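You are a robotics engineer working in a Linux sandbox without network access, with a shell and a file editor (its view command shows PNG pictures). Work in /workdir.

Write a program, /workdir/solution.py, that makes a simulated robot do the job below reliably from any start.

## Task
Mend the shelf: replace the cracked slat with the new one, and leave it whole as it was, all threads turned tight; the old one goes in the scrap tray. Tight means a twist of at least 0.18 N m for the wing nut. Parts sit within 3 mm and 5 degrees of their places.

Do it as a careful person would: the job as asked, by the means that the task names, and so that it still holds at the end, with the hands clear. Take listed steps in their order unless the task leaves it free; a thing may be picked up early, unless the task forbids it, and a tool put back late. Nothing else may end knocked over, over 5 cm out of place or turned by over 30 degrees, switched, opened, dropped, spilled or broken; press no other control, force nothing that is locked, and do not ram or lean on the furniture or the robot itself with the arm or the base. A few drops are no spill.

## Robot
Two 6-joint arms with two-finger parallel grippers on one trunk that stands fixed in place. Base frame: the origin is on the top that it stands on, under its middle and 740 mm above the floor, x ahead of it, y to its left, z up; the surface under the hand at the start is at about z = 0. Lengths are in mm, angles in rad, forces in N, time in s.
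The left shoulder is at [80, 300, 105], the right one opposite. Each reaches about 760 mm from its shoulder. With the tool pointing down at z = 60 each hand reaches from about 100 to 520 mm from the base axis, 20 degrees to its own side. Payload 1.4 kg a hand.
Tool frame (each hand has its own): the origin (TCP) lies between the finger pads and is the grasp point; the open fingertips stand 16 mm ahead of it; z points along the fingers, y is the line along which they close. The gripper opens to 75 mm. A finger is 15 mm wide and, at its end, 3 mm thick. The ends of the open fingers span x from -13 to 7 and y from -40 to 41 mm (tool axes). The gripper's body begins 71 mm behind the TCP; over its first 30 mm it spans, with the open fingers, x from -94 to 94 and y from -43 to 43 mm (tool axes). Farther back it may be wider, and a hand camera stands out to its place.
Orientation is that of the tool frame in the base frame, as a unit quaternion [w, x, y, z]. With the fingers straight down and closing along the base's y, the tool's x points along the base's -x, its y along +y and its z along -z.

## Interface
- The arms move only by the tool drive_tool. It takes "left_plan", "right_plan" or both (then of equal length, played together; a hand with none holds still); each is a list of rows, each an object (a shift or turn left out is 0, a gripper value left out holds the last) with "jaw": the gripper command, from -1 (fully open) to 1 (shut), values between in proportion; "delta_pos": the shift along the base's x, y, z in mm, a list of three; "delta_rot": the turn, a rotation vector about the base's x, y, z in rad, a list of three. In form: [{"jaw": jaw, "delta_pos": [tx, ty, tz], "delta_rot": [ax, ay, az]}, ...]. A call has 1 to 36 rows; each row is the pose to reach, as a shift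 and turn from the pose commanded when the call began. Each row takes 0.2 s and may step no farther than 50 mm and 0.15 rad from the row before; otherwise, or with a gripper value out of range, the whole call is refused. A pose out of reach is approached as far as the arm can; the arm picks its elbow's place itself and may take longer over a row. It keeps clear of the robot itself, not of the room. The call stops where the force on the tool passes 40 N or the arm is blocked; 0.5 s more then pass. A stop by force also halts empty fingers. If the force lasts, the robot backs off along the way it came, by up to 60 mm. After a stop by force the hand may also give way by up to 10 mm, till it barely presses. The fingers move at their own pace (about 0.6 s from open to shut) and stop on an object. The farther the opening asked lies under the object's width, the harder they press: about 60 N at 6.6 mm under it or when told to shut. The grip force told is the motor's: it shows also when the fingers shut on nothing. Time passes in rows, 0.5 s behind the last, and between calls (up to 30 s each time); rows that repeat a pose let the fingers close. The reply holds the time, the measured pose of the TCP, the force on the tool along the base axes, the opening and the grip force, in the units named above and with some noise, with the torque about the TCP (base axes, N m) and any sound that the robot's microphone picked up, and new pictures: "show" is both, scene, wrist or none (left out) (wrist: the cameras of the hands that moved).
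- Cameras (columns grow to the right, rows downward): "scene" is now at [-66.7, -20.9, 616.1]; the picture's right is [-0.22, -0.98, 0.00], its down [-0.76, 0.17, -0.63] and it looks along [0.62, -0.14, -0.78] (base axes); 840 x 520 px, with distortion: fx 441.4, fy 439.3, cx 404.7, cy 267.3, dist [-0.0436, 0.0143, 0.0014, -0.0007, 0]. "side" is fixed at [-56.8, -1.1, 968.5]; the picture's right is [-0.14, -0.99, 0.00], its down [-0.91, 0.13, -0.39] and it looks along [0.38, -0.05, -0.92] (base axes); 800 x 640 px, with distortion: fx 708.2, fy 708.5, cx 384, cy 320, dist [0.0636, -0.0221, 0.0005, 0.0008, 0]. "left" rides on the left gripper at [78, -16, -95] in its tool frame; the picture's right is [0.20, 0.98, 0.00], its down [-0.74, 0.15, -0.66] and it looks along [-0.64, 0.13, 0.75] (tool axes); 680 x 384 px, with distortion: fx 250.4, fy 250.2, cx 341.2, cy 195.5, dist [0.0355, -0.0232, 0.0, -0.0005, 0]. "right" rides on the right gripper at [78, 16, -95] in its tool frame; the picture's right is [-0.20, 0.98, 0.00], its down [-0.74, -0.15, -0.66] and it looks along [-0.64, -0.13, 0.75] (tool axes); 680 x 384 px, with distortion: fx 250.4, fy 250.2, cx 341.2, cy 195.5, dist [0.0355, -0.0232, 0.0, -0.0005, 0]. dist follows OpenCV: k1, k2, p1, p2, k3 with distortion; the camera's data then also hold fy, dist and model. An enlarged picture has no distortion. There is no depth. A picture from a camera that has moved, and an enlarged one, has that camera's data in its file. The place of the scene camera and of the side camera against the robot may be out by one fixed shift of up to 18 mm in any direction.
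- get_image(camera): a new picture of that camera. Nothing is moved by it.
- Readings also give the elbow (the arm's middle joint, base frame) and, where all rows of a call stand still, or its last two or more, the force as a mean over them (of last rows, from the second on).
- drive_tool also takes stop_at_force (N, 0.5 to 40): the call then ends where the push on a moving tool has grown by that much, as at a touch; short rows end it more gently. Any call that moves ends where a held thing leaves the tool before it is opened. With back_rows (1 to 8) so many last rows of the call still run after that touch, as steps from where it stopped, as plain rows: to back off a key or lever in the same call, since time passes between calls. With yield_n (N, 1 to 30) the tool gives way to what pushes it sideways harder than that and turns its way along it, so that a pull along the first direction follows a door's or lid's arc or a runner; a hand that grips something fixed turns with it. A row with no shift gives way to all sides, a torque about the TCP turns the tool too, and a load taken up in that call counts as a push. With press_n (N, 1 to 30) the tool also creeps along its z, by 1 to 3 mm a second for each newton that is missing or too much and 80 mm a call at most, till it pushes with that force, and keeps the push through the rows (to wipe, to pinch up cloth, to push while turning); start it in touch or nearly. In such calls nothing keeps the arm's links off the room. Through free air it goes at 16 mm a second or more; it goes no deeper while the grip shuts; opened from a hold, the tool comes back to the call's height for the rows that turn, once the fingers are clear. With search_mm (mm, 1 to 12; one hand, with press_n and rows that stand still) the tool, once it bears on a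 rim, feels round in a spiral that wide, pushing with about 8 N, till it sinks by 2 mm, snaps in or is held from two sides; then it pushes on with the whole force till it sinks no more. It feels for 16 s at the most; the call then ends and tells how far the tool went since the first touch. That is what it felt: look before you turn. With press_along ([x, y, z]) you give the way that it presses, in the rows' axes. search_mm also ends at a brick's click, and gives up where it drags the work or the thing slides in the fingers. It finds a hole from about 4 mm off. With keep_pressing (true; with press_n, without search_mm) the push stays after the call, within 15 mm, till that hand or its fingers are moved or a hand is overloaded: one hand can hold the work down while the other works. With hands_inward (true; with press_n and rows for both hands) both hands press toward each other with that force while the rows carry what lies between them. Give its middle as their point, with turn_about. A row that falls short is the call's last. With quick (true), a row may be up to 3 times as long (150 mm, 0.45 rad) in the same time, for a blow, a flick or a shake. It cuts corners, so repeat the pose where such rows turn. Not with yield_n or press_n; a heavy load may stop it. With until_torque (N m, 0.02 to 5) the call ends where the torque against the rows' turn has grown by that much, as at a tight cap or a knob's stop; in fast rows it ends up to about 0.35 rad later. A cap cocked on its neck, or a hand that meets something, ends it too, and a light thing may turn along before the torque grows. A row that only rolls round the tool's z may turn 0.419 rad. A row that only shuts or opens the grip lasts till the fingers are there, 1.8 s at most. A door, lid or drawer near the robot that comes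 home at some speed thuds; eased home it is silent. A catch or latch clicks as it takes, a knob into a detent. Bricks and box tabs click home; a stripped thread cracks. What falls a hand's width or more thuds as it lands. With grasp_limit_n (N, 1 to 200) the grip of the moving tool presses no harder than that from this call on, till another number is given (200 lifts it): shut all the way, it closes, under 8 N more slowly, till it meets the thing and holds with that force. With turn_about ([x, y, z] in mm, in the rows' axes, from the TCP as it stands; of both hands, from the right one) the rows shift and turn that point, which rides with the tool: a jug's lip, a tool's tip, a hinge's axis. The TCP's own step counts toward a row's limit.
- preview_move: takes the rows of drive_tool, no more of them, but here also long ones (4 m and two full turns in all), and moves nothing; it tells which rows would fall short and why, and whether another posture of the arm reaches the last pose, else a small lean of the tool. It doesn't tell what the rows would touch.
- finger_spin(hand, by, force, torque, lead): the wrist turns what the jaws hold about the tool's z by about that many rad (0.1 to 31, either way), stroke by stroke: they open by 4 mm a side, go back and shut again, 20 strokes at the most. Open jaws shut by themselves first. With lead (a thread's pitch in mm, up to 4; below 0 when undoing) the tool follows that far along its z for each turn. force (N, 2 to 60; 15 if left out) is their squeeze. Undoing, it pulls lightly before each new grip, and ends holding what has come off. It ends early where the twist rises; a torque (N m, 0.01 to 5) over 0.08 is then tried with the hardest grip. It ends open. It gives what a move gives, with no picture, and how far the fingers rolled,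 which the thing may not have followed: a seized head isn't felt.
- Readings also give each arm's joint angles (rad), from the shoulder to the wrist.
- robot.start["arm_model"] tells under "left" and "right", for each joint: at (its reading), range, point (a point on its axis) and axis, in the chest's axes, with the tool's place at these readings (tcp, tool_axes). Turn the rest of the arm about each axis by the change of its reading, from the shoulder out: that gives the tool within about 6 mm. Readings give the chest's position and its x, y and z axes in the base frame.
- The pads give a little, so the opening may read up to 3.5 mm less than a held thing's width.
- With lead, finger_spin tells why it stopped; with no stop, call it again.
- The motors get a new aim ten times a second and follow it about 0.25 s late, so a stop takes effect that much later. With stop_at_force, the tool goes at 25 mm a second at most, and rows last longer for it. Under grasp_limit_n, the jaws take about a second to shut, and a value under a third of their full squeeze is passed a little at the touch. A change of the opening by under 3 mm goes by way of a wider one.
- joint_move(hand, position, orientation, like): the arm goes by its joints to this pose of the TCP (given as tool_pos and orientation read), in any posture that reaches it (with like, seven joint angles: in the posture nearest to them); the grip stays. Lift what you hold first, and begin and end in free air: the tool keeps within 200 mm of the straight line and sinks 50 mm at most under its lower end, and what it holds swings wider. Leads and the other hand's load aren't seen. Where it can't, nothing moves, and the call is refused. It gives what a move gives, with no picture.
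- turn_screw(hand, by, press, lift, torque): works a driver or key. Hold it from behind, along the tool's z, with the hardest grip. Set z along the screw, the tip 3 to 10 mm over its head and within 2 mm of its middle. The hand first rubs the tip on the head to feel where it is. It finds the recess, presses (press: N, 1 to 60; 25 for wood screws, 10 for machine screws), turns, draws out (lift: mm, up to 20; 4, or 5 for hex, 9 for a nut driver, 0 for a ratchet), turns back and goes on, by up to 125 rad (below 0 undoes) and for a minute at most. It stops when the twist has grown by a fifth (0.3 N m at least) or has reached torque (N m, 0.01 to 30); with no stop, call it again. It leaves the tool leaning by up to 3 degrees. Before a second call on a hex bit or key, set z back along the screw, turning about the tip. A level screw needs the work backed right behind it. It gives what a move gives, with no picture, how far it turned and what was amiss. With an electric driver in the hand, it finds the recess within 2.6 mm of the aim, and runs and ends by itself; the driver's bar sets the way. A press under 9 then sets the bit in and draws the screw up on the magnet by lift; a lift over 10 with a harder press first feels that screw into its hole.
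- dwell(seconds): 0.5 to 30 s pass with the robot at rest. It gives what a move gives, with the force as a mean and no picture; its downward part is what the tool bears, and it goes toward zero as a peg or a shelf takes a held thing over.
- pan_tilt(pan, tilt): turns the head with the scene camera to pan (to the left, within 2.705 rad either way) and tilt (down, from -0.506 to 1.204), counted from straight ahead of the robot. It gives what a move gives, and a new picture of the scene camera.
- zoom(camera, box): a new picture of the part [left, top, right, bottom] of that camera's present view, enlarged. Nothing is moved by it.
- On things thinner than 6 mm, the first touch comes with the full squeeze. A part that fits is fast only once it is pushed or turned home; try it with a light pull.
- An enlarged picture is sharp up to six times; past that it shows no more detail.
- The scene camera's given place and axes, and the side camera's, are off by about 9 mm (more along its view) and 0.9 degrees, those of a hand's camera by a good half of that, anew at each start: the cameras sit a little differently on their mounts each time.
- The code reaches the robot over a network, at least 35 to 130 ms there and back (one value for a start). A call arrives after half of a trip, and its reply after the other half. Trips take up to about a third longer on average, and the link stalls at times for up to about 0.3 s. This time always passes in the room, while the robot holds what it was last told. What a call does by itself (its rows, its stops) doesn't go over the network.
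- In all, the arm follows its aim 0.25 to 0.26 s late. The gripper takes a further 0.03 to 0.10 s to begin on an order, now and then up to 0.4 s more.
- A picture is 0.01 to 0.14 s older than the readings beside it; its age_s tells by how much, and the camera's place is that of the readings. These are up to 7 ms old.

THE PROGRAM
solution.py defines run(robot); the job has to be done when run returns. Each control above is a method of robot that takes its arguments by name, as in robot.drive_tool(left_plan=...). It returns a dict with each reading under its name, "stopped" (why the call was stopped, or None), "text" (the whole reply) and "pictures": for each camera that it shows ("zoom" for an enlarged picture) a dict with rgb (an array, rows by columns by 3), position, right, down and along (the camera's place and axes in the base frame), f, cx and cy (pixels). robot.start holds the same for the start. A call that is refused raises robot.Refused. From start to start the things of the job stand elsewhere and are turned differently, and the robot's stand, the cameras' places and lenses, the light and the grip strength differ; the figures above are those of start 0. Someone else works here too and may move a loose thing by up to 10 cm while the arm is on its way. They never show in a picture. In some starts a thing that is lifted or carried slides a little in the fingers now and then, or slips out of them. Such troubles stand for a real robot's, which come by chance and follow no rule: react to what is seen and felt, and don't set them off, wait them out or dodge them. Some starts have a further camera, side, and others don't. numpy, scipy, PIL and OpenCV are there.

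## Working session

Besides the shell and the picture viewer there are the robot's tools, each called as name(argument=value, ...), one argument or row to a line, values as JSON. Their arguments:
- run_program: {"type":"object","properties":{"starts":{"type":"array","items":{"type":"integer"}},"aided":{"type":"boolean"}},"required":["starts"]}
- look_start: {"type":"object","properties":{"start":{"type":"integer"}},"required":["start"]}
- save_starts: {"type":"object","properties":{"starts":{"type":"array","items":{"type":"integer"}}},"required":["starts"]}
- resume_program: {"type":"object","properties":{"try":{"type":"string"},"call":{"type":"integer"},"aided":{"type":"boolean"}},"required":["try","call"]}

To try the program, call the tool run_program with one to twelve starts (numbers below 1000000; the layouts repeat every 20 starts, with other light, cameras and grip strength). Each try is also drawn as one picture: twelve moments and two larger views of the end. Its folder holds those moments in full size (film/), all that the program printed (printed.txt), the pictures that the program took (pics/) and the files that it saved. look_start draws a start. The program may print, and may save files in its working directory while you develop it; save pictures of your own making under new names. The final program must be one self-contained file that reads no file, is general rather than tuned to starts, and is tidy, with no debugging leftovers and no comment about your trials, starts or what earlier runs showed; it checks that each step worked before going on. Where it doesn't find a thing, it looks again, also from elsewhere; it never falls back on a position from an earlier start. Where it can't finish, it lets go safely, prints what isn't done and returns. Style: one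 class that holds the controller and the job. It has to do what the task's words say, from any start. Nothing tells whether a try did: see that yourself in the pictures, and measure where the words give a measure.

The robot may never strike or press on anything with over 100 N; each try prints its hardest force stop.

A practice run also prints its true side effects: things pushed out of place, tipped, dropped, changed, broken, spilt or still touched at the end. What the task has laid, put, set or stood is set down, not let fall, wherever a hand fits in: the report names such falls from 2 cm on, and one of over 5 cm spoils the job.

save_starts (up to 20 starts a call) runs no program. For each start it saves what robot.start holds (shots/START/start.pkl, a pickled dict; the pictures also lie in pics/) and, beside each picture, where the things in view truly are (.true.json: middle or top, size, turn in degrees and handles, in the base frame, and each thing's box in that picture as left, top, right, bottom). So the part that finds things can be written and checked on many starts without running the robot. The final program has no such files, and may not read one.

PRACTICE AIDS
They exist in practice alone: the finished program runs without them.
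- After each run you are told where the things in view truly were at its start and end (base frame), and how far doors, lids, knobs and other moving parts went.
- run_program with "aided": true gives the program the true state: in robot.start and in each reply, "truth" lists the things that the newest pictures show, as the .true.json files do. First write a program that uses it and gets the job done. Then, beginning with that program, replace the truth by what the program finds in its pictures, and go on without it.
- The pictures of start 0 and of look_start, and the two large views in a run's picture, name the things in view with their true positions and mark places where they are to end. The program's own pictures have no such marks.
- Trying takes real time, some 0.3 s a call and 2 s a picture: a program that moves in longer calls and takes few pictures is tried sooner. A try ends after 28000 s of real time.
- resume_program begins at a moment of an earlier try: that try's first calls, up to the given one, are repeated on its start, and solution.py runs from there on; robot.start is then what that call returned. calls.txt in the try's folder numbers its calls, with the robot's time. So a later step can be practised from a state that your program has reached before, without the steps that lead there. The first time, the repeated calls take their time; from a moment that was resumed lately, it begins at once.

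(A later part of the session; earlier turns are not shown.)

run_program(
  starts=[0,1,2,3,4,6,8,9,11,13,14,17],
  aided=true,
)

```text
start 0: the program ran to its end; ended at 1565 s after 620 calls; force stops 0; side effects: none; picture: runs/011_start0/film.png
truly, at the start (base frame, mm): slat middle [328.0, 2.0, 26.0], turned -90.0 degrees; slat middle [328.0, -64.0, 26.0], turned -90.0 degrees; slat middle [286.0, -353.0, 6.0], turned 105.0 degrees; slat middle [328.0, -196.0, 26.0], turned -90.0 degrees; holding batten middle [234.0, -97.0, 39.0], turned -90.0 degrees; spacer collar middle [234.0, -97.0, 50.0], turned -90.0 degrees; holding batten middle [422.0, -97.0, 39.0], turned -90.0 degrees; spacer collar middle [422.0, -97.0, 50.0], turned -90.0 degrees; wing nut middle [234.0, -97.0, 64.0], turned -90.0 degrees; wing nut middle [422.0, -97.0, 64.0], turned -90.0 degrees; cracked slat middle [328.0, -130.0, 26.0], turned -90.0 degrees; scrap top [333.0, 283.0, 4.0], turned -90.0 degrees; scrap tray middle [333.0, 283.0, 18.0], turned -90.0 degrees; shelf frame middle [328.0, -97.0, 32.0], turned -90.0 degrees; leaflet middle [585.0, -69.0, 133.0], turned -92.0 degrees
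truly, at the end (base frame, mm): slat middle [329.0, 2.0, 26.0], turned -90.0 degrees; slat middle [329.0, -64.0, 26.0], turned -90.0 degrees; slat middle [329.0, -130.0, 26.0], turned 90.0 degrees; slat middle [328.0, -196.0, 26.0], turned -90.0 degrees; holding batten middle [234.0, -97.0, 39.0], turned -90.0 degrees; spacer collar middle [83.0, -131.0, 4.0], turned -91.0 degrees; holding batten middle [423.0, -97.0, 39.0], turned -90.0 degrees; spacer collar middle [423.0, -97.0, 50.0], turned -92.0 degrees; wing nut middle [237.0, -444.0, 11.0], turned -92.0 degrees; wing nut middle [162.0, -469.0, 11.0], turned -91.0 degrees; cracked slat middle [325.0, 281.0, 10.0], turned -88.0 degrees; scrap top [334.0, 277.0, 4.0], turned -90.0 degrees; scrap tray middle [334.0, 277.0, 18.0], turned -90.0 degrees; shelf frame middle [329.0, -97.0, 32.0], turned -90.0 degrees; leaflet middle [585.0, -69.0, 133.0], turned -92.0 degrees
Looking again: the wing nut slipped out of the fingers.
Looking again: the wing nut slipped out of the fingers.
Looking again: the collar slipped out of the fingers.
Looking again: the collar slipped out of the fingers.
Looking again: the cracked slat does not go down.
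Looking again: the collar slipped out of the fingers.
Stopped: the collar lies where it cannot be gripped.  Not done: putting back the battens and collars; tightening the wing nuts; taking the hands clear.

start 1: the program ran to its end; ended at 1668 s after 675 calls; force stops 0; side effects: none; picture: runs/011_start1/film.png
truly, at the start (base frame, mm): slat middle [328.0, 102.0, 26.0], turned -90.0 degrees; slat middle [328.0, 36.0, 26.0], turned -90.0 degrees; slat middle [349.0, -345.0, 6.0], turned 162.0 degrees; slat middle [328.0, -96.0, 26.0], turned -90.0 degrees; holding batten middle [234.0, 3.0, 39.0], turned -90.0 degrees; spacer collar middle [234.0, 3.0, 50.0], turned -90.0 degrees; holding batten middle [422.0, 3.0, 39.0], turned -90.0 degrees; spacer collar middle [422.0, 3.0, 50.0], turned -90.0 degrees; wing nut middle [234.0, 3.0, 64.0], turned -90.0 degrees; wing nut middle [422.0, 3.0, 64.0], turned -90.0 degrees; cracked slat middle [328.0, -30.0, 26.0], turned -90.0 degrees; scrap top [333.0, 383.0, 4.0], turned -90.0 degrees; scrap tray middle [333.0, 383.0, 18.0], turned -90.0 degrees; shelf frame middle [328.0, 3.0, 32.0], turned -90.0 degrees; leaflet middle [584.0, -6.0, 133.0], turned -90.0 degrees
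truly, at the end (base frame, mm): slat middle [329.0, 101.0, 26.0], turned -90.0 degrees; slat middle [329.0, 35.0, 26.0], turned -90.0 degrees; slat middle [328.0, -31.0, 26.0], turned 90.0 degrees; slat middle [329.0, -97.0, 26.0], turned -90.0 degrees; holding batten middle [235.0, 1.0, 39.0], turned -90.0 degrees; spacer collar middle [234.0, 2.0, 50.0], turned -90.0 degrees; holding batten middle [423.0, 2.0, 39.0], turned -90.0 degrees; spacer collar middle [423.0, 2.0, 50.0], turned -180.0 degrees; wing nut middle [265.0, -248.0, 11.0], turned -90.0 degrees; wing nut middle [264.0, -346.0, 11.0], turned -90.0 degrees; cracked slat middle [349.0, 384.0, 10.0], turned -89.0 degrees; scrap top [333.0, 383.0, 4.0], turned -90.0 degrees; shelf frame middle [329.0, 2.0, 32.0], turned -90.0 degrees; scrap tray middle [333.0, 383.0, 18.0], turned -90.0 degrees; leaflet middle [584.0, -6.0, 133.0], turned -90.0 degrees
Looking again: the wing nut slipped out of the fingers.
Looking again: the wing nut slipped out of the fingers.
Looking again: the collar slipped out of the fingers.
Looking again: the collar slipped out of the fingers.
Looking again: the cracked slat slipped out of the fingers.
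Looking again: the cracked slat is not where it was.
Looking again: the fingers missed the cracked slat.
enough

start 2: the program ran to its end; ended at 1581 s after 624 calls; force stops 0; side effects: none; picture: runs/011_start2/film.png
truly, at the start (base frame, mm): slat middle [378.0, -48.0, 26.0], turned -90.0 degrees; slat middle [378.0, -114.0, 26.0], turned -90.0 degrees; slat middle [196.0, -429.0, 6.0], turned 102.0 degrees; slat middle [378.0, -246.0, 26.0], turned -90.0 degrees; holding batten middle [284.0, -147.0, 39.0], turned -90.0 degrees; spacer collar middle [284.0, -147.0, 50.0], turned -90.0 degrees; holding batten middle [472.0, -147.0, 39.0], turned -90.0 degrees; spacer collar middle [472.0, -147.0, 50.0], turned -90.0 degrees; wing nut middle [284.0, -147.0, 64.0], turned -90.0 degrees; wing nut middle [472.0, -147.0, 64.0], turned -90.0 degrees; cracked slat middle [378.0, -180.0, 26.0], turned -90.0 degrees; scrap top [383.0, 233.0, 4.0], turned -90.0 degrees; scrap tray middle [383.0, 233.0, 18.0], turned -90.0 degrees; shelf frame middle [378.0, -147.0, 32.0], turned -90.0 degrees; leaflet middle [629.0, -156.0, 133.0], turned -95.0 degrees
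truly, at the end (base frame, mm): slat middle [379.0, -49.0, 26.0], turned -90.0 degrees; slat middle [379.0, -115.0, 26.0], turned -90.0 degrees; slat middle [378.0, -180.0, 26.0], turned 90.0 degrees; slat middle [379.0, -247.0, 26.0], turned -90.0 degrees; holding batten middle [286.0, -148.0, 39.0], turned -90.0 degrees; spacer collar middle [285.0, -147.0, 50.0], turned -91.0 degrees; holding batten middle [473.0, -147.0, 39.0], turned -90.0 degrees; spacer collar middle [473.0, -147.0, 50.0], turned -91.0 degrees; wing nut middle [208.0, 81.0, 11.0], turned 79.0 degrees; wing nut middle [337.0, -396.0, 11.0], turned -90.0 degrees; cracked slat middle [386.0, 233.0, 10.0], turned -90.0 degrees; scrap top [383.0, 233.0, 4.0], turned -90.0 degrees; shelf frame middle [379.0, -148.0, 32.0], turned -90.0 degrees; scrap tray middle [383.0, 233.0, 18.0], turned -90.0 degrees; leaflet middle [629.0, -156.0, 133.0], turned -95.0 degrees
Looking again: the wing nut slipped out of the fingers.
Looking again: the wing nut does not lie as it was laid.
Looking again: the wing nut slipped out of the fingers.
Looking again: the wing nut slipped out of the fingers.
Looking again: the collar slipped out of the fingers.
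Looking again: the collar slipped out of the fingers.
enough

start 3: the program ran to its end; ended at 1083 s after 448 calls; force stops 0; side effects: none; picture: runs/011_start3/film.png
truly, at the start (base frame, mm): slat middle [378.0, 52.0, 26.0], turned -90.0 degrees; slat middle [378.0, -14.0, 26.0], turned -90.0 degrees; slat middle [384.0, -401.0, 6.0], turned 37.0 degrees; slat middle [378.0, -146.0, 26.0], turned -90.0 degrees; holding batten middle [284.0, -47.0, 39.0], turned -90.0 degrees; spacer collar middle [284.0, -47.0, 50.0], turned -90.0 degrees; holding batten middle [472.0, -47.0, 39.0], turned -90.0 degrees; spacer collar middle [472.0, -47.0, 50.0], turned -90.0 degrees; wing nut middle [284.0, -47.0, 64.0], turned -90.0 degrees; wing nut middle [472.0, -47.0, 64.0], turned -90.0 degrees; cracked slat middle [378.0, -80.0, 26.0], turned -90.0 degrees; scrap top [383.0, 333.0, 4.0], turned -90.0 degrees; scrap tray middle [383.0, 333.0, 18.0], turned -90.0 degrees; shelf frame middle [378.0, -47.0, 32.0], turned -90.0 degrees; leaflet middle [624.0, -71.0, 133.0], turned -87.0 degrees
truly, at the end (base frame, mm): slat middle [378.0, 51.0, 26.0], turned -90.0 degrees; slat middle [378.0, -15.0, 26.0], turned -90.0 degrees; slat middle [384.0, -401.0, 6.0], turned 37.0 degrees; slat middle [378.0, -147.0, 26.0], turned -90.0 degrees; holding batten middle [285.0, -48.0, 39.0], turned -90.0 degrees; spacer collar middle [238.0, 176.0, 4.0], turned -90.0 degrees; holding batten middle [472.0, -48.0, 39.0], turned -90.0 degrees; spacer collar middle [443.0, -48.0, 34.0], turned -78.0 degrees; wing nut middle [261.0, -298.0, 11.0], turned -90.0 degrees; wing nut middle [409.0, -298.0, 11.0], turned -90.0 degrees; cracked slat middle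 [378.0, -81.0, 26.0], turned -90.0 degrees; scrap top [383.0, 333.0, 4.0], turned -90.0 degrees; scrap tray middle [383.0, 333.0, 18.0], turned -90.0 degrees; shelf frame middle [378.0, -48.0, 32.0], turned -90.0 degrees
Looking again: the wing nut slipped out of the fingers.
Looking again: the wing nut slipped out of the fingers.
Looking again: the collar slipped out of the fingers.
Looking again: the collar slipped out of the fingers.
Looking again: the collar is not where it was.
Stopped: the collar lies where it cannot be gripped.  Not done: taking off the wing nuts, collars and battens; laying the cracked slat in the scrap tray; picking up what fell into the frame; putting in the new slat; putting back the battens and collars; tightening the wing nuts; taking the hands clear.

start 4: the program ran to its end; ended at 1850 s after 781 calls; force stops 0; side effects: none; picture: runs/011_start4/film.png
truly, at the start (base frame, mm): slat middle [378.0, 252.0, 26.0], turned -90.0 degrees; slat middle [378.0, 186.0, 26.0], turned -90.0 degrees; slat middle [182.0, -104.0, 6.0], turned -126.0 degrees; slat middle [378.0, 54.0, 26.0], turned -90.0 degrees; holding batten middle [284.0, 153.0, 39.0], turned -90.0 degrees; spacer collar middle [284.0, 153.0, 50.0], turned -90.0 degrees; holding batten middle [472.0, 153.0, 39.0], turned -90.0 degrees; spacer collar middle [472.0, 153.0, 50.0], turned -90.0 degrees; wing nut middle [284.0, 153.0, 64.0], turned -90.0 degrees; wing nut middle [472.0, 153.0, 64.0], turned -90.0 degrees; cracked slat middle [378.0, 120.0, 26.0], turned -90.0 degrees; scrap top [383.0, 533.0, 4.0], turned -90.0 degrees; shelf frame middle [378.0, 153.0, 32.0], turned -90.0 degrees; leaflet middle [624.0, 176.0, 133.0], turned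 -84.0 degrees; scrap tray middle [383.0, 533.0, 18.0], turned -90.0 degrees
truly, at the end (base frame, mm): slat middle [377.0, 251.0, 26.0], turned -90.0 degrees; slat middle [377.0, 185.0, 26.0], turned -90.0 degrees; slat middle [378.0, 119.0, 26.0], turned -90.0 degrees; slat middle [377.0, 53.0, 26.0], turned -90.0 degrees; holding batten middle [284.0, 152.0, 39.0], turned -90.0 degrees; spacer collar middle [283.0, 153.0, 50.0], turned -89.0 degrees; holding batten middle [472.0, 152.0, 39.0], turned -90.0 degrees; spacer collar middle [471.0, 152.0, 50.0], turned -92.0 degrees; wing nut middle [114.0, 104.0, 11.0], turned 180.0 degrees; wing nut middle [211.0, 449.0, 11.0], turned -90.0 degrees; cracked slat middle [391.0, 534.0, 10.0], turned -90.0 degrees; scrap top [383.0, 533.0, 4.0], turned -90.0 degrees; shelf frame middle [377.0, 152.0, 32.0], turned -90.0 degrees; leaflet middle [624.0, 176.0, 133.0], turned -84.0 degrees; scrap tray middle [383.0, 533.0, 18.0], turned -90.0 degrees
Looking again: the wing nut slipped out of the fingers.
Looking again: the wing nut slipped out of the fingers.
Looking again: the collar slipped out of the fingers.
Looking again: the collar sticks.
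Looking again: the collar is not where it was.
Looking again: the collar is not where it was.
Looking again: the collar is not where it was.
Looking again: the collar is not where it was.
Looking again: the collar is not where it was.
Looking again: the collar is not where it was.
Looking again: the collar slipped out of the fingers.
Looking again: the slat slipped out of the fingers.
enough

start 6: the program ran to its end; ended at 1752 s after 691 calls; force stops 0; side effects: none; picture: runs/011_start6/film.png
truly, at the start (base frame, mm): slat middle [278.0, 52.0, 26.0], turned -90.0 degrees; slat middle [278.0, -14.0, 26.0], turned -90.0 degrees; slat middle [251.0, -335.0, 6.0], turned -54.0 degrees; slat middle [278.0, -146.0, 26.0], turned -90.0 degrees; holding batten middle [184.0, -47.0, 39.0], turned -90.0 degrees; spacer collar middle [184.0, -47.0, 50.0], turned -90.0 degrees; holding batten middle [372.0, -47.0, 39.0], turned -90.0 degrees; spacer collar middle [372.0, -47.0, 50.0], turned -90.0 degrees; wing nut middle [184.0, -47.0, 64.0], turned -90.0 degrees; wing nut middle [372.0, -47.0, 64.0], turned -90.0 degrees; cracked slat middle [278.0, -80.0, 26.0], turned -90.0 degrees; scrap top [283.0, 333.0, 4.0], turned -90.0 degrees; scrap tray middle [283.0, 333.0, 18.0], turned -90.0 degrees; leaflet middle [520.0, -128.0, 133.0], turned -95.0 degrees; shelf frame middle [278.0, -47.0, 32.0], turned -90.0 degrees
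truly, at the end (base frame, mm): slat middle [278.0, 52.0, 26.0], turned -90.0 degrees; slat middle [278.0, -14.0, 26.0], turned -90.0 degrees; slat middle [278.0, -80.0, 26.0], turned -90.0 degrees; slat middle [278.0, -146.0, 26.0], turned -90.0 degrees; holding batten middle [185.0, -48.0, 39.0], turned -90.0 degrees; spacer collar middle [184.0, -46.0, 50.0], turned -88.0 degrees; holding batten middle [372.0, -47.0, 39.0], turned -90.0 degrees; spacer collar middle [373.0, -47.0, 50.0], turned -92.0 degrees; wing nut middle [311.0, -368.0, 11.0], turned -90.0 degrees; wing nut middle [263.0, -420.0, 11.0], turned -90.0 degrees; cracked slat middle [295.0, 333.0, 10.0], turned -90.0 degrees; scrap top [283.0, 333.0, 4.0], turned -90.0 degrees; shelf frame middle [278.0, -47.0, 32.0], turned -90.0 degrees; scrap tray middle [283.0, 333.0, 18.0], turned -90.0 degrees; leaflet middle [520.0, -128.0, 133.0], turned -95.0 degrees
Looking again: the wing nut slipped out of the fingers.
Looking again: the wing nut slipped out of the fingers.
Looking again: the collar slipped out of the fingers.
Looking again: the collar slipped out of the fingers.
Looking again: the collar is not where it was.
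Looking again: the slat slipped out of the fingers.
Looking again: the slat slipped out of the fingers.
Looking again: the slat does not go in.
enough

start 8: the program ran to its end; ended at 1610 s after 649 calls; force stops 0; side effects: none; picture: runs/011_start8/film.png
truly, at the start (base frame, mm): slat middle [378.0, 152.0, 26.0], turned -90.0 degrees; slat middle [378.0, 86.0, 26.0], turned -90.0 degrees; slat middle [183.0, -189.0, 6.0], turned -82.0 degrees; slat middle [378.0, -46.0, 26.0], turned -90.0 degrees; holding batten middle [284.0, 53.0, 39.0], turned -90.0 degrees; spacer collar middle [284.0, 53.0, 50.0], turned -90.0 degrees; holding batten middle [472.0, 53.0, 39.0], turned -90.0 degrees; spacer collar middle [472.0, 53.0, 50.0], turned -90.0 degrees; wing nut middle [284.0, 53.0, 64.0], turned -90.0 degrees; wing nut middle [472.0, 53.0, 64.0], turned -90.0 degrees; cracked slat middle [378.0, 20.0, 26.0], turned -90.0 degrees; scrap top [383.0, 433.0, 4.0], turned -90.0 degrees; scrap tray middle [383.0, 433.0, 18.0], turned -90.0 degrees; shelf frame middle [378.0, 53.0, 32.0], turned -90.0 degrees; leaflet middle [635.0, -50.0, 133.0], turned -88.0 degrees
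truly, at the end (base frame, mm): slat middle [377.0, 152.0, 26.0], turned -90.0 degrees; slat middle [378.0, 86.0, 26.0], turned -90.0 degrees; slat middle [378.0, 19.0, 26.0], turned -90.0 degrees; slat middle [378.0, -46.0, 26.0], turned -90.0 degrees; holding batten middle [284.0, 51.0, 39.0], turned -90.0 degrees; spacer collar middle [284.0, 52.0, 50.0], turned -95.0 degrees; holding batten middle [472.0, 54.0, 39.0], turned -89.0 degrees; spacer collar middle [471.0, 53.0, 50.0], turned -89.0 degrees; wing nut middle [262.0, 302.0, 11.0], turned -90.0 degrees; wing nut middle [332.0, 303.0, 11.0], turned -90.0 degrees; cracked slat middle [374.0, 434.0, 10.0], turned -90.0 degrees; scrap top [383.0, 433.0, 4.0], turned -90.0 degrees; shelf frame middle [378.0, 53.0, 32.0], turned -90.0 degrees; scrap tray middle [383.0, 433.0, 18.0], turned -90.0 degrees; leaflet middle [635.0, -50.0, 133.0], turned -88.0 degrees
Looking again: the wing nut slipped out of the fingers.
Looking again: the wing nut slipped out of the fingers.
Looking again: the collar slipped out of the fingers.
Looking again: the collar slipped out of the fingers.
Looking again: the slat has turned in the fingers.
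Looking again: the collar slipped out of the fingers.
Looking again: the collar is not where it was.
enough

start 9: the program ran to its end; ended at 1959 s after 870 calls; force stops 2, the hardest at 42 N; side effects: sh frame was pushed out of place; picture: runs/011_start9/film.png
truly, at the start (base frame, mm): slat middle [378.0, 52.0, 26.0], turned -90.0 degrees; slat middle [378.0, -14.0, 26.0], turned -90.0 degrees; slat middle [302.0, -313.0, 6.0], turned 45.0 degrees; slat middle [378.0, -146.0, 26.0], turned -90.0 degrees; holding batten middle [284.0, -47.0, 39.0], turned -90.0 degrees; spacer collar middle [284.0, -47.0, 50.0], turned -90.0 degrees; holding batten middle [472.0, -47.0, 39.0], turned -90.0 degrees; spacer collar middle [472.0, -47.0, 50.0], turned -90.0 degrees; wing nut middle [284.0, -47.0, 64.0], turned -90.0 degrees; wing nut middle [472.0, -47.0, 64.0], turned -90.0 degrees; cracked slat middle [378.0, -80.0, 26.0], turned -90.0 degrees; scrap top [383.0, 333.0, 4.0], turned -90.0 degrees; scrap tray middle [383.0, 333.0, 18.0], turned -90.0 degrees; shelf frame middle [378.0, -47.0, 32.0], turned -90.0 degrees; leaflet middle [633.0, -14.0, 133.0], turned -89.0 degrees
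truly, at the end (base frame, mm): slat middle [382.0, -295.0, 43.0], turned 174.0 degrees; slat middle [316.0, -288.0, 39.0], turned 174.0 degrees; slat middle [290.0, -329.0, 6.0], turned 57.0 degrees; slat middle [185.0, -274.0, 31.0], turned 174.0 degrees; holding batten middle [292.0, -191.0, 51.0], turned 174.0 degrees; spacer collar middle [213.0, 176.0, 4.0], turned -90.0 degrees; holding batten middle [272.0, -378.0, 49.0], turned 174.0 degrees; spacer collar middle [271.0, -378.0, 60.0], turned -92.0 degrees; wing nut middle [364.0, -315.0, 7.0], turned -52.0 degrees; wing nut middle [271.0, -378.0, 81.0], turned -150.0 degrees; cracked slat middle [251.0, -281.0, 35.0], turned 174.0 degrees; scrap top [383.0, 333.0, 4.0], turned -90.0 degrees; scrap tray middle [383.0, 333.0, 18.0], turned -90.0 degrees; shelf frame middle [284.0, -285.0, 43.0], turned 174.0 degrees
Looking again: the wing nut does not go down.
While freeing the hand: the wing nut slipped out of the fingers.
Looking again: the wing nut is not where it was.
Looking again: the wing nut slipped out of the fingers.
Looking again: the wing nut is not where it was.
Looking again: the wing nut is not where it was.
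Looking again: the wing nut slipped out of the fingers.
Looking again: the collar slipped out of the fingers.
Looking again: the collar does not go down.
Looking again: the collar is not where it was.
Looking again: the collar is not where it was.
Looking again: the collar is not where it was.
Looking again: the collar is not where it was.
Looking again: the collar is not where it was.
Looking again: the collar is not where it was.
Looking again: the collar is not where it was.
Stopped: the collar cannot be laid aside.  Not done: taking off the wing nuts, collars and battens; laying the cracked slat in the scrap tray; picking up what fell into the frame; putting in the new slat; putting back the battens and collars; tightening the wing nuts; taking the hands clear.

start 11: the program ran to its end; ended at 1572 s after 656 calls; force stops 0; side effects: none; picture: runs/011_start11/film.png
truly, at the start (base frame, mm): slat middle [378.0, 102.0, 26.0], turned -90.0 degrees; slat middle [378.0, 36.0, 26.0], turned -90.0 degrees; slat middle [389.0, -287.0, 6.0], turned -111.0 degrees; slat middle [378.0, -96.0, 26.0], turned -90.0 degrees; holding batten middle [284.0, 3.0, 39.0], turned -90.0 degrees; spacer collar middle [284.0, 3.0, 50.0], turned -90.0 degrees; holding batten middle [472.0, 3.0, 39.0], turned -90.0 degrees; spacer collar middle [472.0, 3.0, 50.0], turned -90.0 degrees; wing nut middle [284.0, 3.0, 64.0], turned -90.0 degrees; wing nut middle [472.0, 3.0, 64.0], turned -90.0 degrees; cracked slat middle [378.0, -30.0, 26.0], turned -90.0 degrees; scrap top [383.0, 383.0, 4.0], turned -90.0 degrees; scrap tray middle [383.0, 383.0, 18.0], turned -90.0 degrees; shelf frame middle [378.0, 3.0, 32.0], turned -90.0 degrees; leaflet middle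 [628.0, -30.0, 133.0], turned -85.0 degrees
truly, at the end (base frame, mm): slat middle [377.0, 102.0, 26.0], turned -90.0 degrees; slat middle [377.0, 36.0, 26.0], turned -90.0 degrees; slat middle [377.0, -30.0, 26.0], turned -90.0 degrees; slat middle [378.0, -96.0, 26.0], turned -90.0 degrees; holding batten middle [284.0, 2.0, 39.0], turned -90.0 degrees; spacer collar middle [284.0, 2.0, 50.0], turned -90.0 degrees; holding batten middle [472.0, 4.0, 39.0], turned -90.0 degrees; spacer collar middle [472.0, 3.0, 50.0], turned -41.0 degrees; wing nut middle [236.0, -249.0, 11.0], turned -90.0 degrees; wing nut middle [263.0, 252.0, 11.0], turned -43.0 degrees; cracked slat middle [383.0, 383.0, 10.0], turned -90.0 degrees; scrap top [383.0, 383.0, 4.0], turned -90.0 degrees; shelf frame middle [378.0, 3.0, 32.0], turned -90.0 degrees; leaflet middle [628.0, -30.0, 133.0], turned -85.0 degrees; scrap tray middle [383.0, 383.0, 18.0], turned -90.0 degrees
Looking again: the wing nut slipped out of the fingers.
Looking again: the wing nut slipped out of the fingers.
Looking again: the collar slipped out of the fingers.
Looking again: the collar slipped out of the fingers.
Looking again: the batten slipped out of the fingers.
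enough

start 13: the program ran to its end; ended at 1556 s after 664 calls; force stops 0; side effects: none; picture: runs/011_start13/film.png
truly, at the start (base frame, mm): slat middle [378.0, 52.0, 26.0], turned -90.0 degrees; slat middle [378.0, -14.0, 26.0], turned -90.0 degrees; slat middle [260.0, -314.0, 6.0], turned 104.0 degrees; slat middle [378.0, -146.0, 26.0], turned -90.0 degrees; holding batten middle [284.0, -47.0, 39.0], turned -90.0 degrees; spacer collar middle [284.0, -47.0, 50.0], turned -90.0 degrees; holding batten middle [472.0, -47.0, 39.0], turned -90.0 degrees; spacer collar middle [472.0, -47.0, 50.0], turned -90.0 degrees; wing nut middle [284.0, -47.0, 64.0], turned -90.0 degrees; wing nut middle [472.0, -47.0, 64.0], turned -90.0 degrees; cracked slat middle [378.0, -80.0, 26.0], turned -90.0 degrees; scrap top [383.0, 333.0, 4.0], turned -90.0 degrees; scrap tray middle [383.0, 333.0, 18.0], turned -90.0 degrees; shelf frame middle [378.0, -47.0, 32.0], turned -90.0 degrees; leaflet middle [629.0, -65.0, 133.0], turned -90.0 degrees
truly, at the end (base frame, mm): slat middle [379.0, 51.0, 26.0], turned -90.0 degrees; slat middle [379.0, -15.0, 26.0], turned -90.0 degrees; slat middle [378.0, -80.0, 26.0], turned 90.0 degrees; slat middle [379.0, -146.0, 26.0], turned -90.0 degrees; holding batten middle [285.0, -48.0, 39.0], turned -90.0 degrees; spacer collar middle [284.0, -48.0, 50.0], turned -93.0 degrees; holding batten middle [473.0, -48.0, 39.0], turned -90.0 degrees; spacer collar middle [473.0, -48.0, 50.0], turned -66.0 degrees; wing nut middle [414.0, -298.0, 11.0], turned -89.0 degrees; wing nut middle [263.0, -395.0, 11.0], turned -90.0 degrees; cracked slat middle [383.0, 332.0, 10.0], turned -90.0 degrees;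 scrap top [383.0, 333.0, 4.0], turned -90.0 degrees; shelf frame middle [379.0, -48.0, 32.0], turned -90.0 degrees; leaflet middle [629.0, -65.0, 133.0], turned -90.0 degrees; scrap tray middle [383.0, 333.0, 18.0], turned -90.0 degrees
Looking again: the wing nut slipped out of the fingers.
Looking again: the wing nut slipped out of the fingers.
Looking again: the collar slipped out of the fingers.
Looking again: the collar slipped out of the fingers.
enough

start 14: the program ran to its end; ended at 1839 s after 792 calls; force stops 0; side effects: none; picture: runs/011_start14/film.png
truly, at the start (base frame, mm): slat middle [378.0, 52.0, 26.0], turned -90.0 degrees; slat middle [378.0, -14.0, 26.0], turned -90.0 degrees; slat middle [464.0, -393.0, 6.0], turned 47.0 degrees; slat middle [378.0, -146.0, 26.0], turned -90.0 degrees; holding batten middle [284.0, -47.0, 39.0], turned -90.0 degrees; spacer collar middle [284.0, -47.0, 50.0], turned -90.0 degrees; holding batten middle [472.0, -47.0, 39.0], turned -90.0 degrees; spacer collar middle [472.0, -47.0, 50.0], turned -90.0 degrees; wing nut middle [284.0, -47.0, 64.0], turned -90.0 degrees; wing nut middle [472.0, -47.0, 64.0], turned -90.0 degrees; cracked slat middle [378.0, -80.0, 26.0], turned -90.0 degrees; scrap top [383.0, 333.0, 4.0], turned -90.0 degrees; scrap tray middle [383.0, 333.0, 18.0], turned -90.0 degrees; shelf frame middle [378.0, -47.0, 32.0], turned -90.0 degrees; leaflet middle [622.0, -18.0, 133.0], turned -92.0 degrees
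truly, at the end (base frame, mm): slat middle [378.0, 52.0, 26.0], turned -90.0 degrees; slat middle [378.0, -14.0, 26.0], turned -90.0 degrees; slat middle [377.0, -80.0, 26.0], turned 90.0 degrees; slat middle [378.0, -146.0, 26.0], turned -90.0 degrees; holding batten middle [284.0, -47.0, 39.0], turned -90.0 degrees; spacer collar middle [284.0, -47.0, 50.0], turned -92.0 degrees; holding batten middle [471.0, -48.0, 39.0], turned -90.0 degrees; spacer collar middle [472.0, -47.0, 50.0], turned -133.0 degrees; wing nut middle [262.0, -298.0, 11.0], turned -90.0 degrees; wing nut middle [339.0, -297.0, 11.0], turned -90.0 degrees; cracked slat middle [386.0, 334.0, 10.0], turned -90.0 degrees; scrap top [383.0, 333.0, 4.0], turned -90.0 degrees; shelf frame middle [377.0, -47.0, 32.0], turned -90.0 degrees; leaflet middle [622.0, -18.0, 133.0], turned -92.0 degrees; scrap tray middle [383.0, 333.0, 18.0], turned -90.0 degrees
Looking again: the wing nut slipped out of the fingers.
Looking again: the wing nut slipped out of the fingers.
Looking again: the collar slipped out of the fingers.
Looking again: the collar slipped out of the fingers.
Looking again: the collar slipped out of the fingers.
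Looking again: the cracked slat does not go down.
Looking again: the slat does not go in.
Looking again: the slat is not where it was.
enough

start 17: the program ran to its end; ended at 909 s after 369 calls; force stops 0; side effects: none; picture: runs/011_start17/film.png
truly, at the start (base frame, mm): slat middle [378.0, 52.0, 26.0], turned -90.0 degrees; slat middle [378.0, -14.0, 26.0], turned -90.0 degrees; slat middle [374.0, -403.0, 6.0], turned 141.0 degrees; slat middle [378.0, -146.0, 26.0], turned -90.0 degrees; holding batten middle [284.0, -47.0, 39.0], turned -90.0 degrees; spacer collar middle [284.0, -47.0, 50.0], turned -90.0 degrees; holding batten middle [472.0, -47.0, 39.0], turned -90.0 degrees; spacer collar middle [472.0, -47.0, 50.0], turned -90.0 degrees; wing nut middle [284.0, -47.0, 64.0], turned -90.0 degrees; wing nut middle [472.0, -47.0, 64.0], turned -90.0 degrees; cracked slat middle [378.0, -80.0, 26.0], turned -90.0 degrees; scrap top [383.0, 333.0, 4.0], turned -90.0 degrees; scrap tray middle [383.0, 333.0, 18.0], turned -90.0 degrees; shelf frame middle [378.0, -47.0, 32.0], turned -90.0 degrees; leaflet middle [636.0, -80.0, 133.0], turned -94.0 degrees
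truly, at the end (base frame, mm): slat middle [378.0, 51.0, 26.0], turned -90.0 degrees; slat middle [378.0, -14.0, 26.0], turned -90.0 degrees; slat middle [374.0, -403.0, 6.0], turned 141.0 degrees; slat middle [379.0, -146.0, 26.0], turned -90.0 degrees; holding batten middle [285.0, -48.0, 39.0], turned -90.0 degrees; spacer collar middle [116.0, -70.0, 4.0], turned 17.0 degrees; holding batten middle [473.0, -47.0, 39.0], turned -90.0 degrees; spacer collar middle [472.0, -47.0, 50.0], turned -87.0 degrees; wing nut middle [262.0, -297.0, 11.0], turned -90.0 degrees; wing nut middle [314.0, -297.0, 11.0], turned -90.0 degrees; cracked slat middle [379.0, -80.0, 26.0], turned -90.0 degrees; scrap top [383.0, 333.0, 4.0], turned -90.0 degrees; scrap tray middle [383.0, 333.0, 18.0], turned -90.0 degrees; shelf frame middle [378.0, -47.0, 32.0], turned -90.0 degrees
Looking again: the wing nut slipped out of the fingers.
Looking again: the wing nut slipped out of the fingers.
Looking again: the collar slipped out of the fingers.
Stopped: the collar lies where it cannot be gripped.  Not done: taking off the wing nuts, collars and battens; laying the cracked slat in the scrap tray; picking up what fell into the frame; putting in the new slat; putting back the battens and collars; tightening the wing nuts; taking the hands clear.
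```

```bash
cd /workdir; cp -r src dev/src_v011; grep -h '!!' runs/011_start9/log.txt | cut -c1-200 | head -14; n=$(grep -m1 'does not go down' runs/011_start9/log.txt | cut -d' ' -f1); dev/L 011_start9 $((n-32)) $((n+8)) | cut -c1-160
```

```text
119 388s   !! SETBACK in place the wing nut does not go down
122 394s     !! DROP hoist wing nut [-93.4 -250.1 41.8 y0.2 t0.4] true [ -99. -248.   38.] y0 t1
124 397s     !! SETBACK in hoist the wing nut slipped out of the fingers
132 417s  !! SETBACK in pick the wing nut is not where it was
299 794s    !! DROP hoist wing nut [94.4 -0.1 70.6 y21.9 t1.4] true [95. -1. 70.] y22 t1
301 797s    !! SETBACK in hoist the wing nut slipped out of the fingers
320 860s   !! SETBACK in pick the wing nut is not where it was
345 939s   !! SETBACK in pick the wing nut is not where it was
392 1040s   !! DROP hoist wing nut [8.1 -251.5 57.6 y-0.3 t1.1] true [   9. -249.   57.] y0 t2
394 1043s   !! SETBACK in hoist the wing nut slipped out of the fingers
435 1126s   !! DROP hoist collar [-164.2 224.8 32.3 y0.1 t0.4] true [-165.  223.   33.] y0 t1
437 1130s   !! SETBACK in hoist the collar slipped out of the fingers
461 1181s    !! drive_tool stopped in row 7 (right hand): the force on the tool passed its limit at 42 N (the readings are from after the stop); the commanded pose is now the measured one ['stops so f
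461 1183s   !! SETBACK in place the collar does not go down
87 300s    nut v26 True 0.88/92 [-94.3 -0.0 60.4 y179.8 t0.0] true [-95.  -1.  59.] y180 t0
88 301s   < grasp None [-94.3 -0.0 60.4 y179.8 t0.0] true [-94.  -1.  59.] y180 t0 gap 14.9 F [-0.8 -0.8 -0.2] Tz 0.00
89 307s   < twist None 180 [-94.1 -1.9 60.9 y-0.7 t0.5] true [-94.  -1.  60.] y0 t0 gap 14.8 F [1.7 3.2 1. ] Tz -0.09
92 316s    nut v27 True 0.89/93 [-94.2 0.0 61.0 y-0.5 t0.0] true [-94.  -1.  60.] y0 t0
93 318s   < grasp None [-94.2 0.0 61.0 y-0.5 t0.0] true [-94.  -1.  60.] y2 t0 gap 14.6 F [-0.2 -0.5 -0.4] Tz 0.01
94 323s   < twist None 180 [-95.5 -1.1 61.6 y178.9 t0.6] true [-94.  -1.  61.] y181 t0 gap 14.6 F [3.4 3.4 0. ] Tz -0.07
95 326s    < ease None [ 0.3 -0.7 -8.  -0.5  0.6  0. ][-95.4 -2.0 62.6 y179.0 t1.3] true [-94.  -1.  62.] y182 t0 gap 14.6 F [-1.4 -2.  -6.1] Tz 0.02
96 329s    < ease None [ 0.4 -0.1 -0.2 -0.7  0.3  0. ][-95.3 -1.5 61.5 y178.9 t1.2] true [-94.  -1.  61.] y182 t0 gap 14.6 F [2.5 2.8 1.8] Tz 0.00
96 329s   < lifts False [-95.3 -1.5 61.5 y178.9 t1.2] true [-94.  -1.  61.] y182 t0 gap 14.6 F [2.5 2.8 1.8] Tz 0.00
99 338s    nut v28 True 0.89/94 [-94.3 -0.0 61.5 y-178.5 t0.0] true [-94.  -1.  61.] y182 t0
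100 339s   < grasp None [-94.3 -0.0 61.5 y-178.5 t0.0] true [-94.  -1.  61.] y182 t0 gap 14.8 F [-1.1 -1.4 -0.7] Tz 0.00
101 345s   < twist None 180 [-95.1 -1.7 62.1 y0.7 t0.5] true [-94.  -1.  61.] y1 t0 gap 14.8 F [0.9 1.5 1.2] Tz -0.08
102 348s    < ease None [-0.1 -0.1 -8.6 -0.4  0.4  0. ][-95.4 -1.9 62.5 y0.7 t1.1] true [-94.  -1.  62.] y1 t0 gap 14.8 F [-0.4 -0.8 -4.6] Tz -0.01
103 350s    < ease None [-0.  -0.  -0.1 -0.4  0.2  0. ][-95.2 -1.8 62.0 y0.7 t1.0] true [-94.  -1.  61.] y1 t0 gap 14.8 F [1.  1.8 1.4] Tz 0.02
103 350s   < lifts False [-95.2 -1.8 62.0 y0.7 t1.0] true [-94.  -1.  61.] y1 t0 gap 14.8 F [1.  1.8 1.4] Tz 0.02
106 359s    nut v29 True 0.86/90 [-94.2 -0.2 62.1 y1.0 t0.0] true [-94.  -1.  61.] y1 t0
107 361s   < grasp None [-94.2 -0.2 62.1 y1.0 t0.0] true [-95.  -1.  61.] y1 t0 gap 14.7 F [-0.3 -0.2  0.2] Tz 0.01
108 367s   < twist None 180 [-95.4 -1.5 62.1 y-179.4 t0.3] true [-94.  -1.  61.] y181 t0 gap 14.7 F [-2.1 -2.4  0.2] Tz -0.06
109 369s    < ease None [-1.4 -2.1 -3.8 -0.6  0.3  0.2][-96.9 -3.8 67.3 y-179.2 t0.8] true [-96.  -3.  66.] y181 t0 gap 14.7 F [ 0.3 -0.1 -1.2] Tz 0.01
110 369s   < lifts True [-95.5 -2.8 67.8 y-179.1 t0.5] true [-96.  -3.  66.] y181 t0 gap 14.7 F [ 0.3 -0.1 -1.2] Tz 0.01
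110 369s == checkpoint 3
110 369s  > set_aside wing nut
110 369s   > place right
113 371s      fit v32 wing nut True 0.91/116 [-96.2 -3.4 68.2 y-178.8 t0.8] true [-97.  -4.  67.] y181 t1
113 371s    < hoist None [-96.2 -3.4 68.2 y-178.8 t0.8] true [-97.  -4.  67.] y181 t1 gap 14.7 F [-1.3 -2.5 -1.7] Tz -0.05
116 382s      look v33 r x1.0 False 0.71/33 [-0.4 -0.7 -0.  -0.1  0.2 -0.2]
117 382s      fit v34 wing nut True 0.87/111 [-90.4 -251.0 70.9 y0.1 t0.5] true [ -96. -249.   67.] y0 t1
117 382s    < carry None [-90.4 -251.0 70.9 y0.1 t0.5] true [ -96. -249.   67.] y0 t1 gap 14.7 F [ 0.4  0.1 -0.8] Tz 0.00
118 386s    < reach None [ 2.2  0.3  5.2 -0.2 -0.3  0.2]
119 388s    < ease None [ 2.2  0.1  8.9  0.1 -1.1  0.3][-87.4 -249.8 15.1 y0.3 t1.1] true [ -94. -249.   12.] y0 t1 gap 14.7 F [ 1.  -1.  10.8] Tz 0.01
119 388s   !! SETBACK in place the wing nut does not go down
119 388s   > empty_hand
120 392s     < ease None [-5.   0.  -6.   0.1  0.9 -0. ][-92.7 -249.8 21.1 y0.2 t0.2] true [ -99. -248.   18.] y0 t1 gap 14.7 F [ 2.4 -0.5 -0.4] Tz 0.05
121 392s      look v35 r x1.0 False 0.76/39 [-0. -0. -0. -0.  0. -0.]
121 392s    < lifts True [-92.7 -249.8 21.1 y0.2 t0.2] true [ -99. -248.   18.] y0 t1 gap 14.7 F [ 2.4 -0.5 -0.4] Tz 0.05
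121 392s    > place right
122 394s     !! DROP hoist wing nut [-93.4 -250.1 41.8 y0.2 t0.4] true [ -99. -248.   38.] y0 t1
124 397s     !! SETBACK in hoist the wing nut slipped out of the fingers
126 402s   > search wing nut
```

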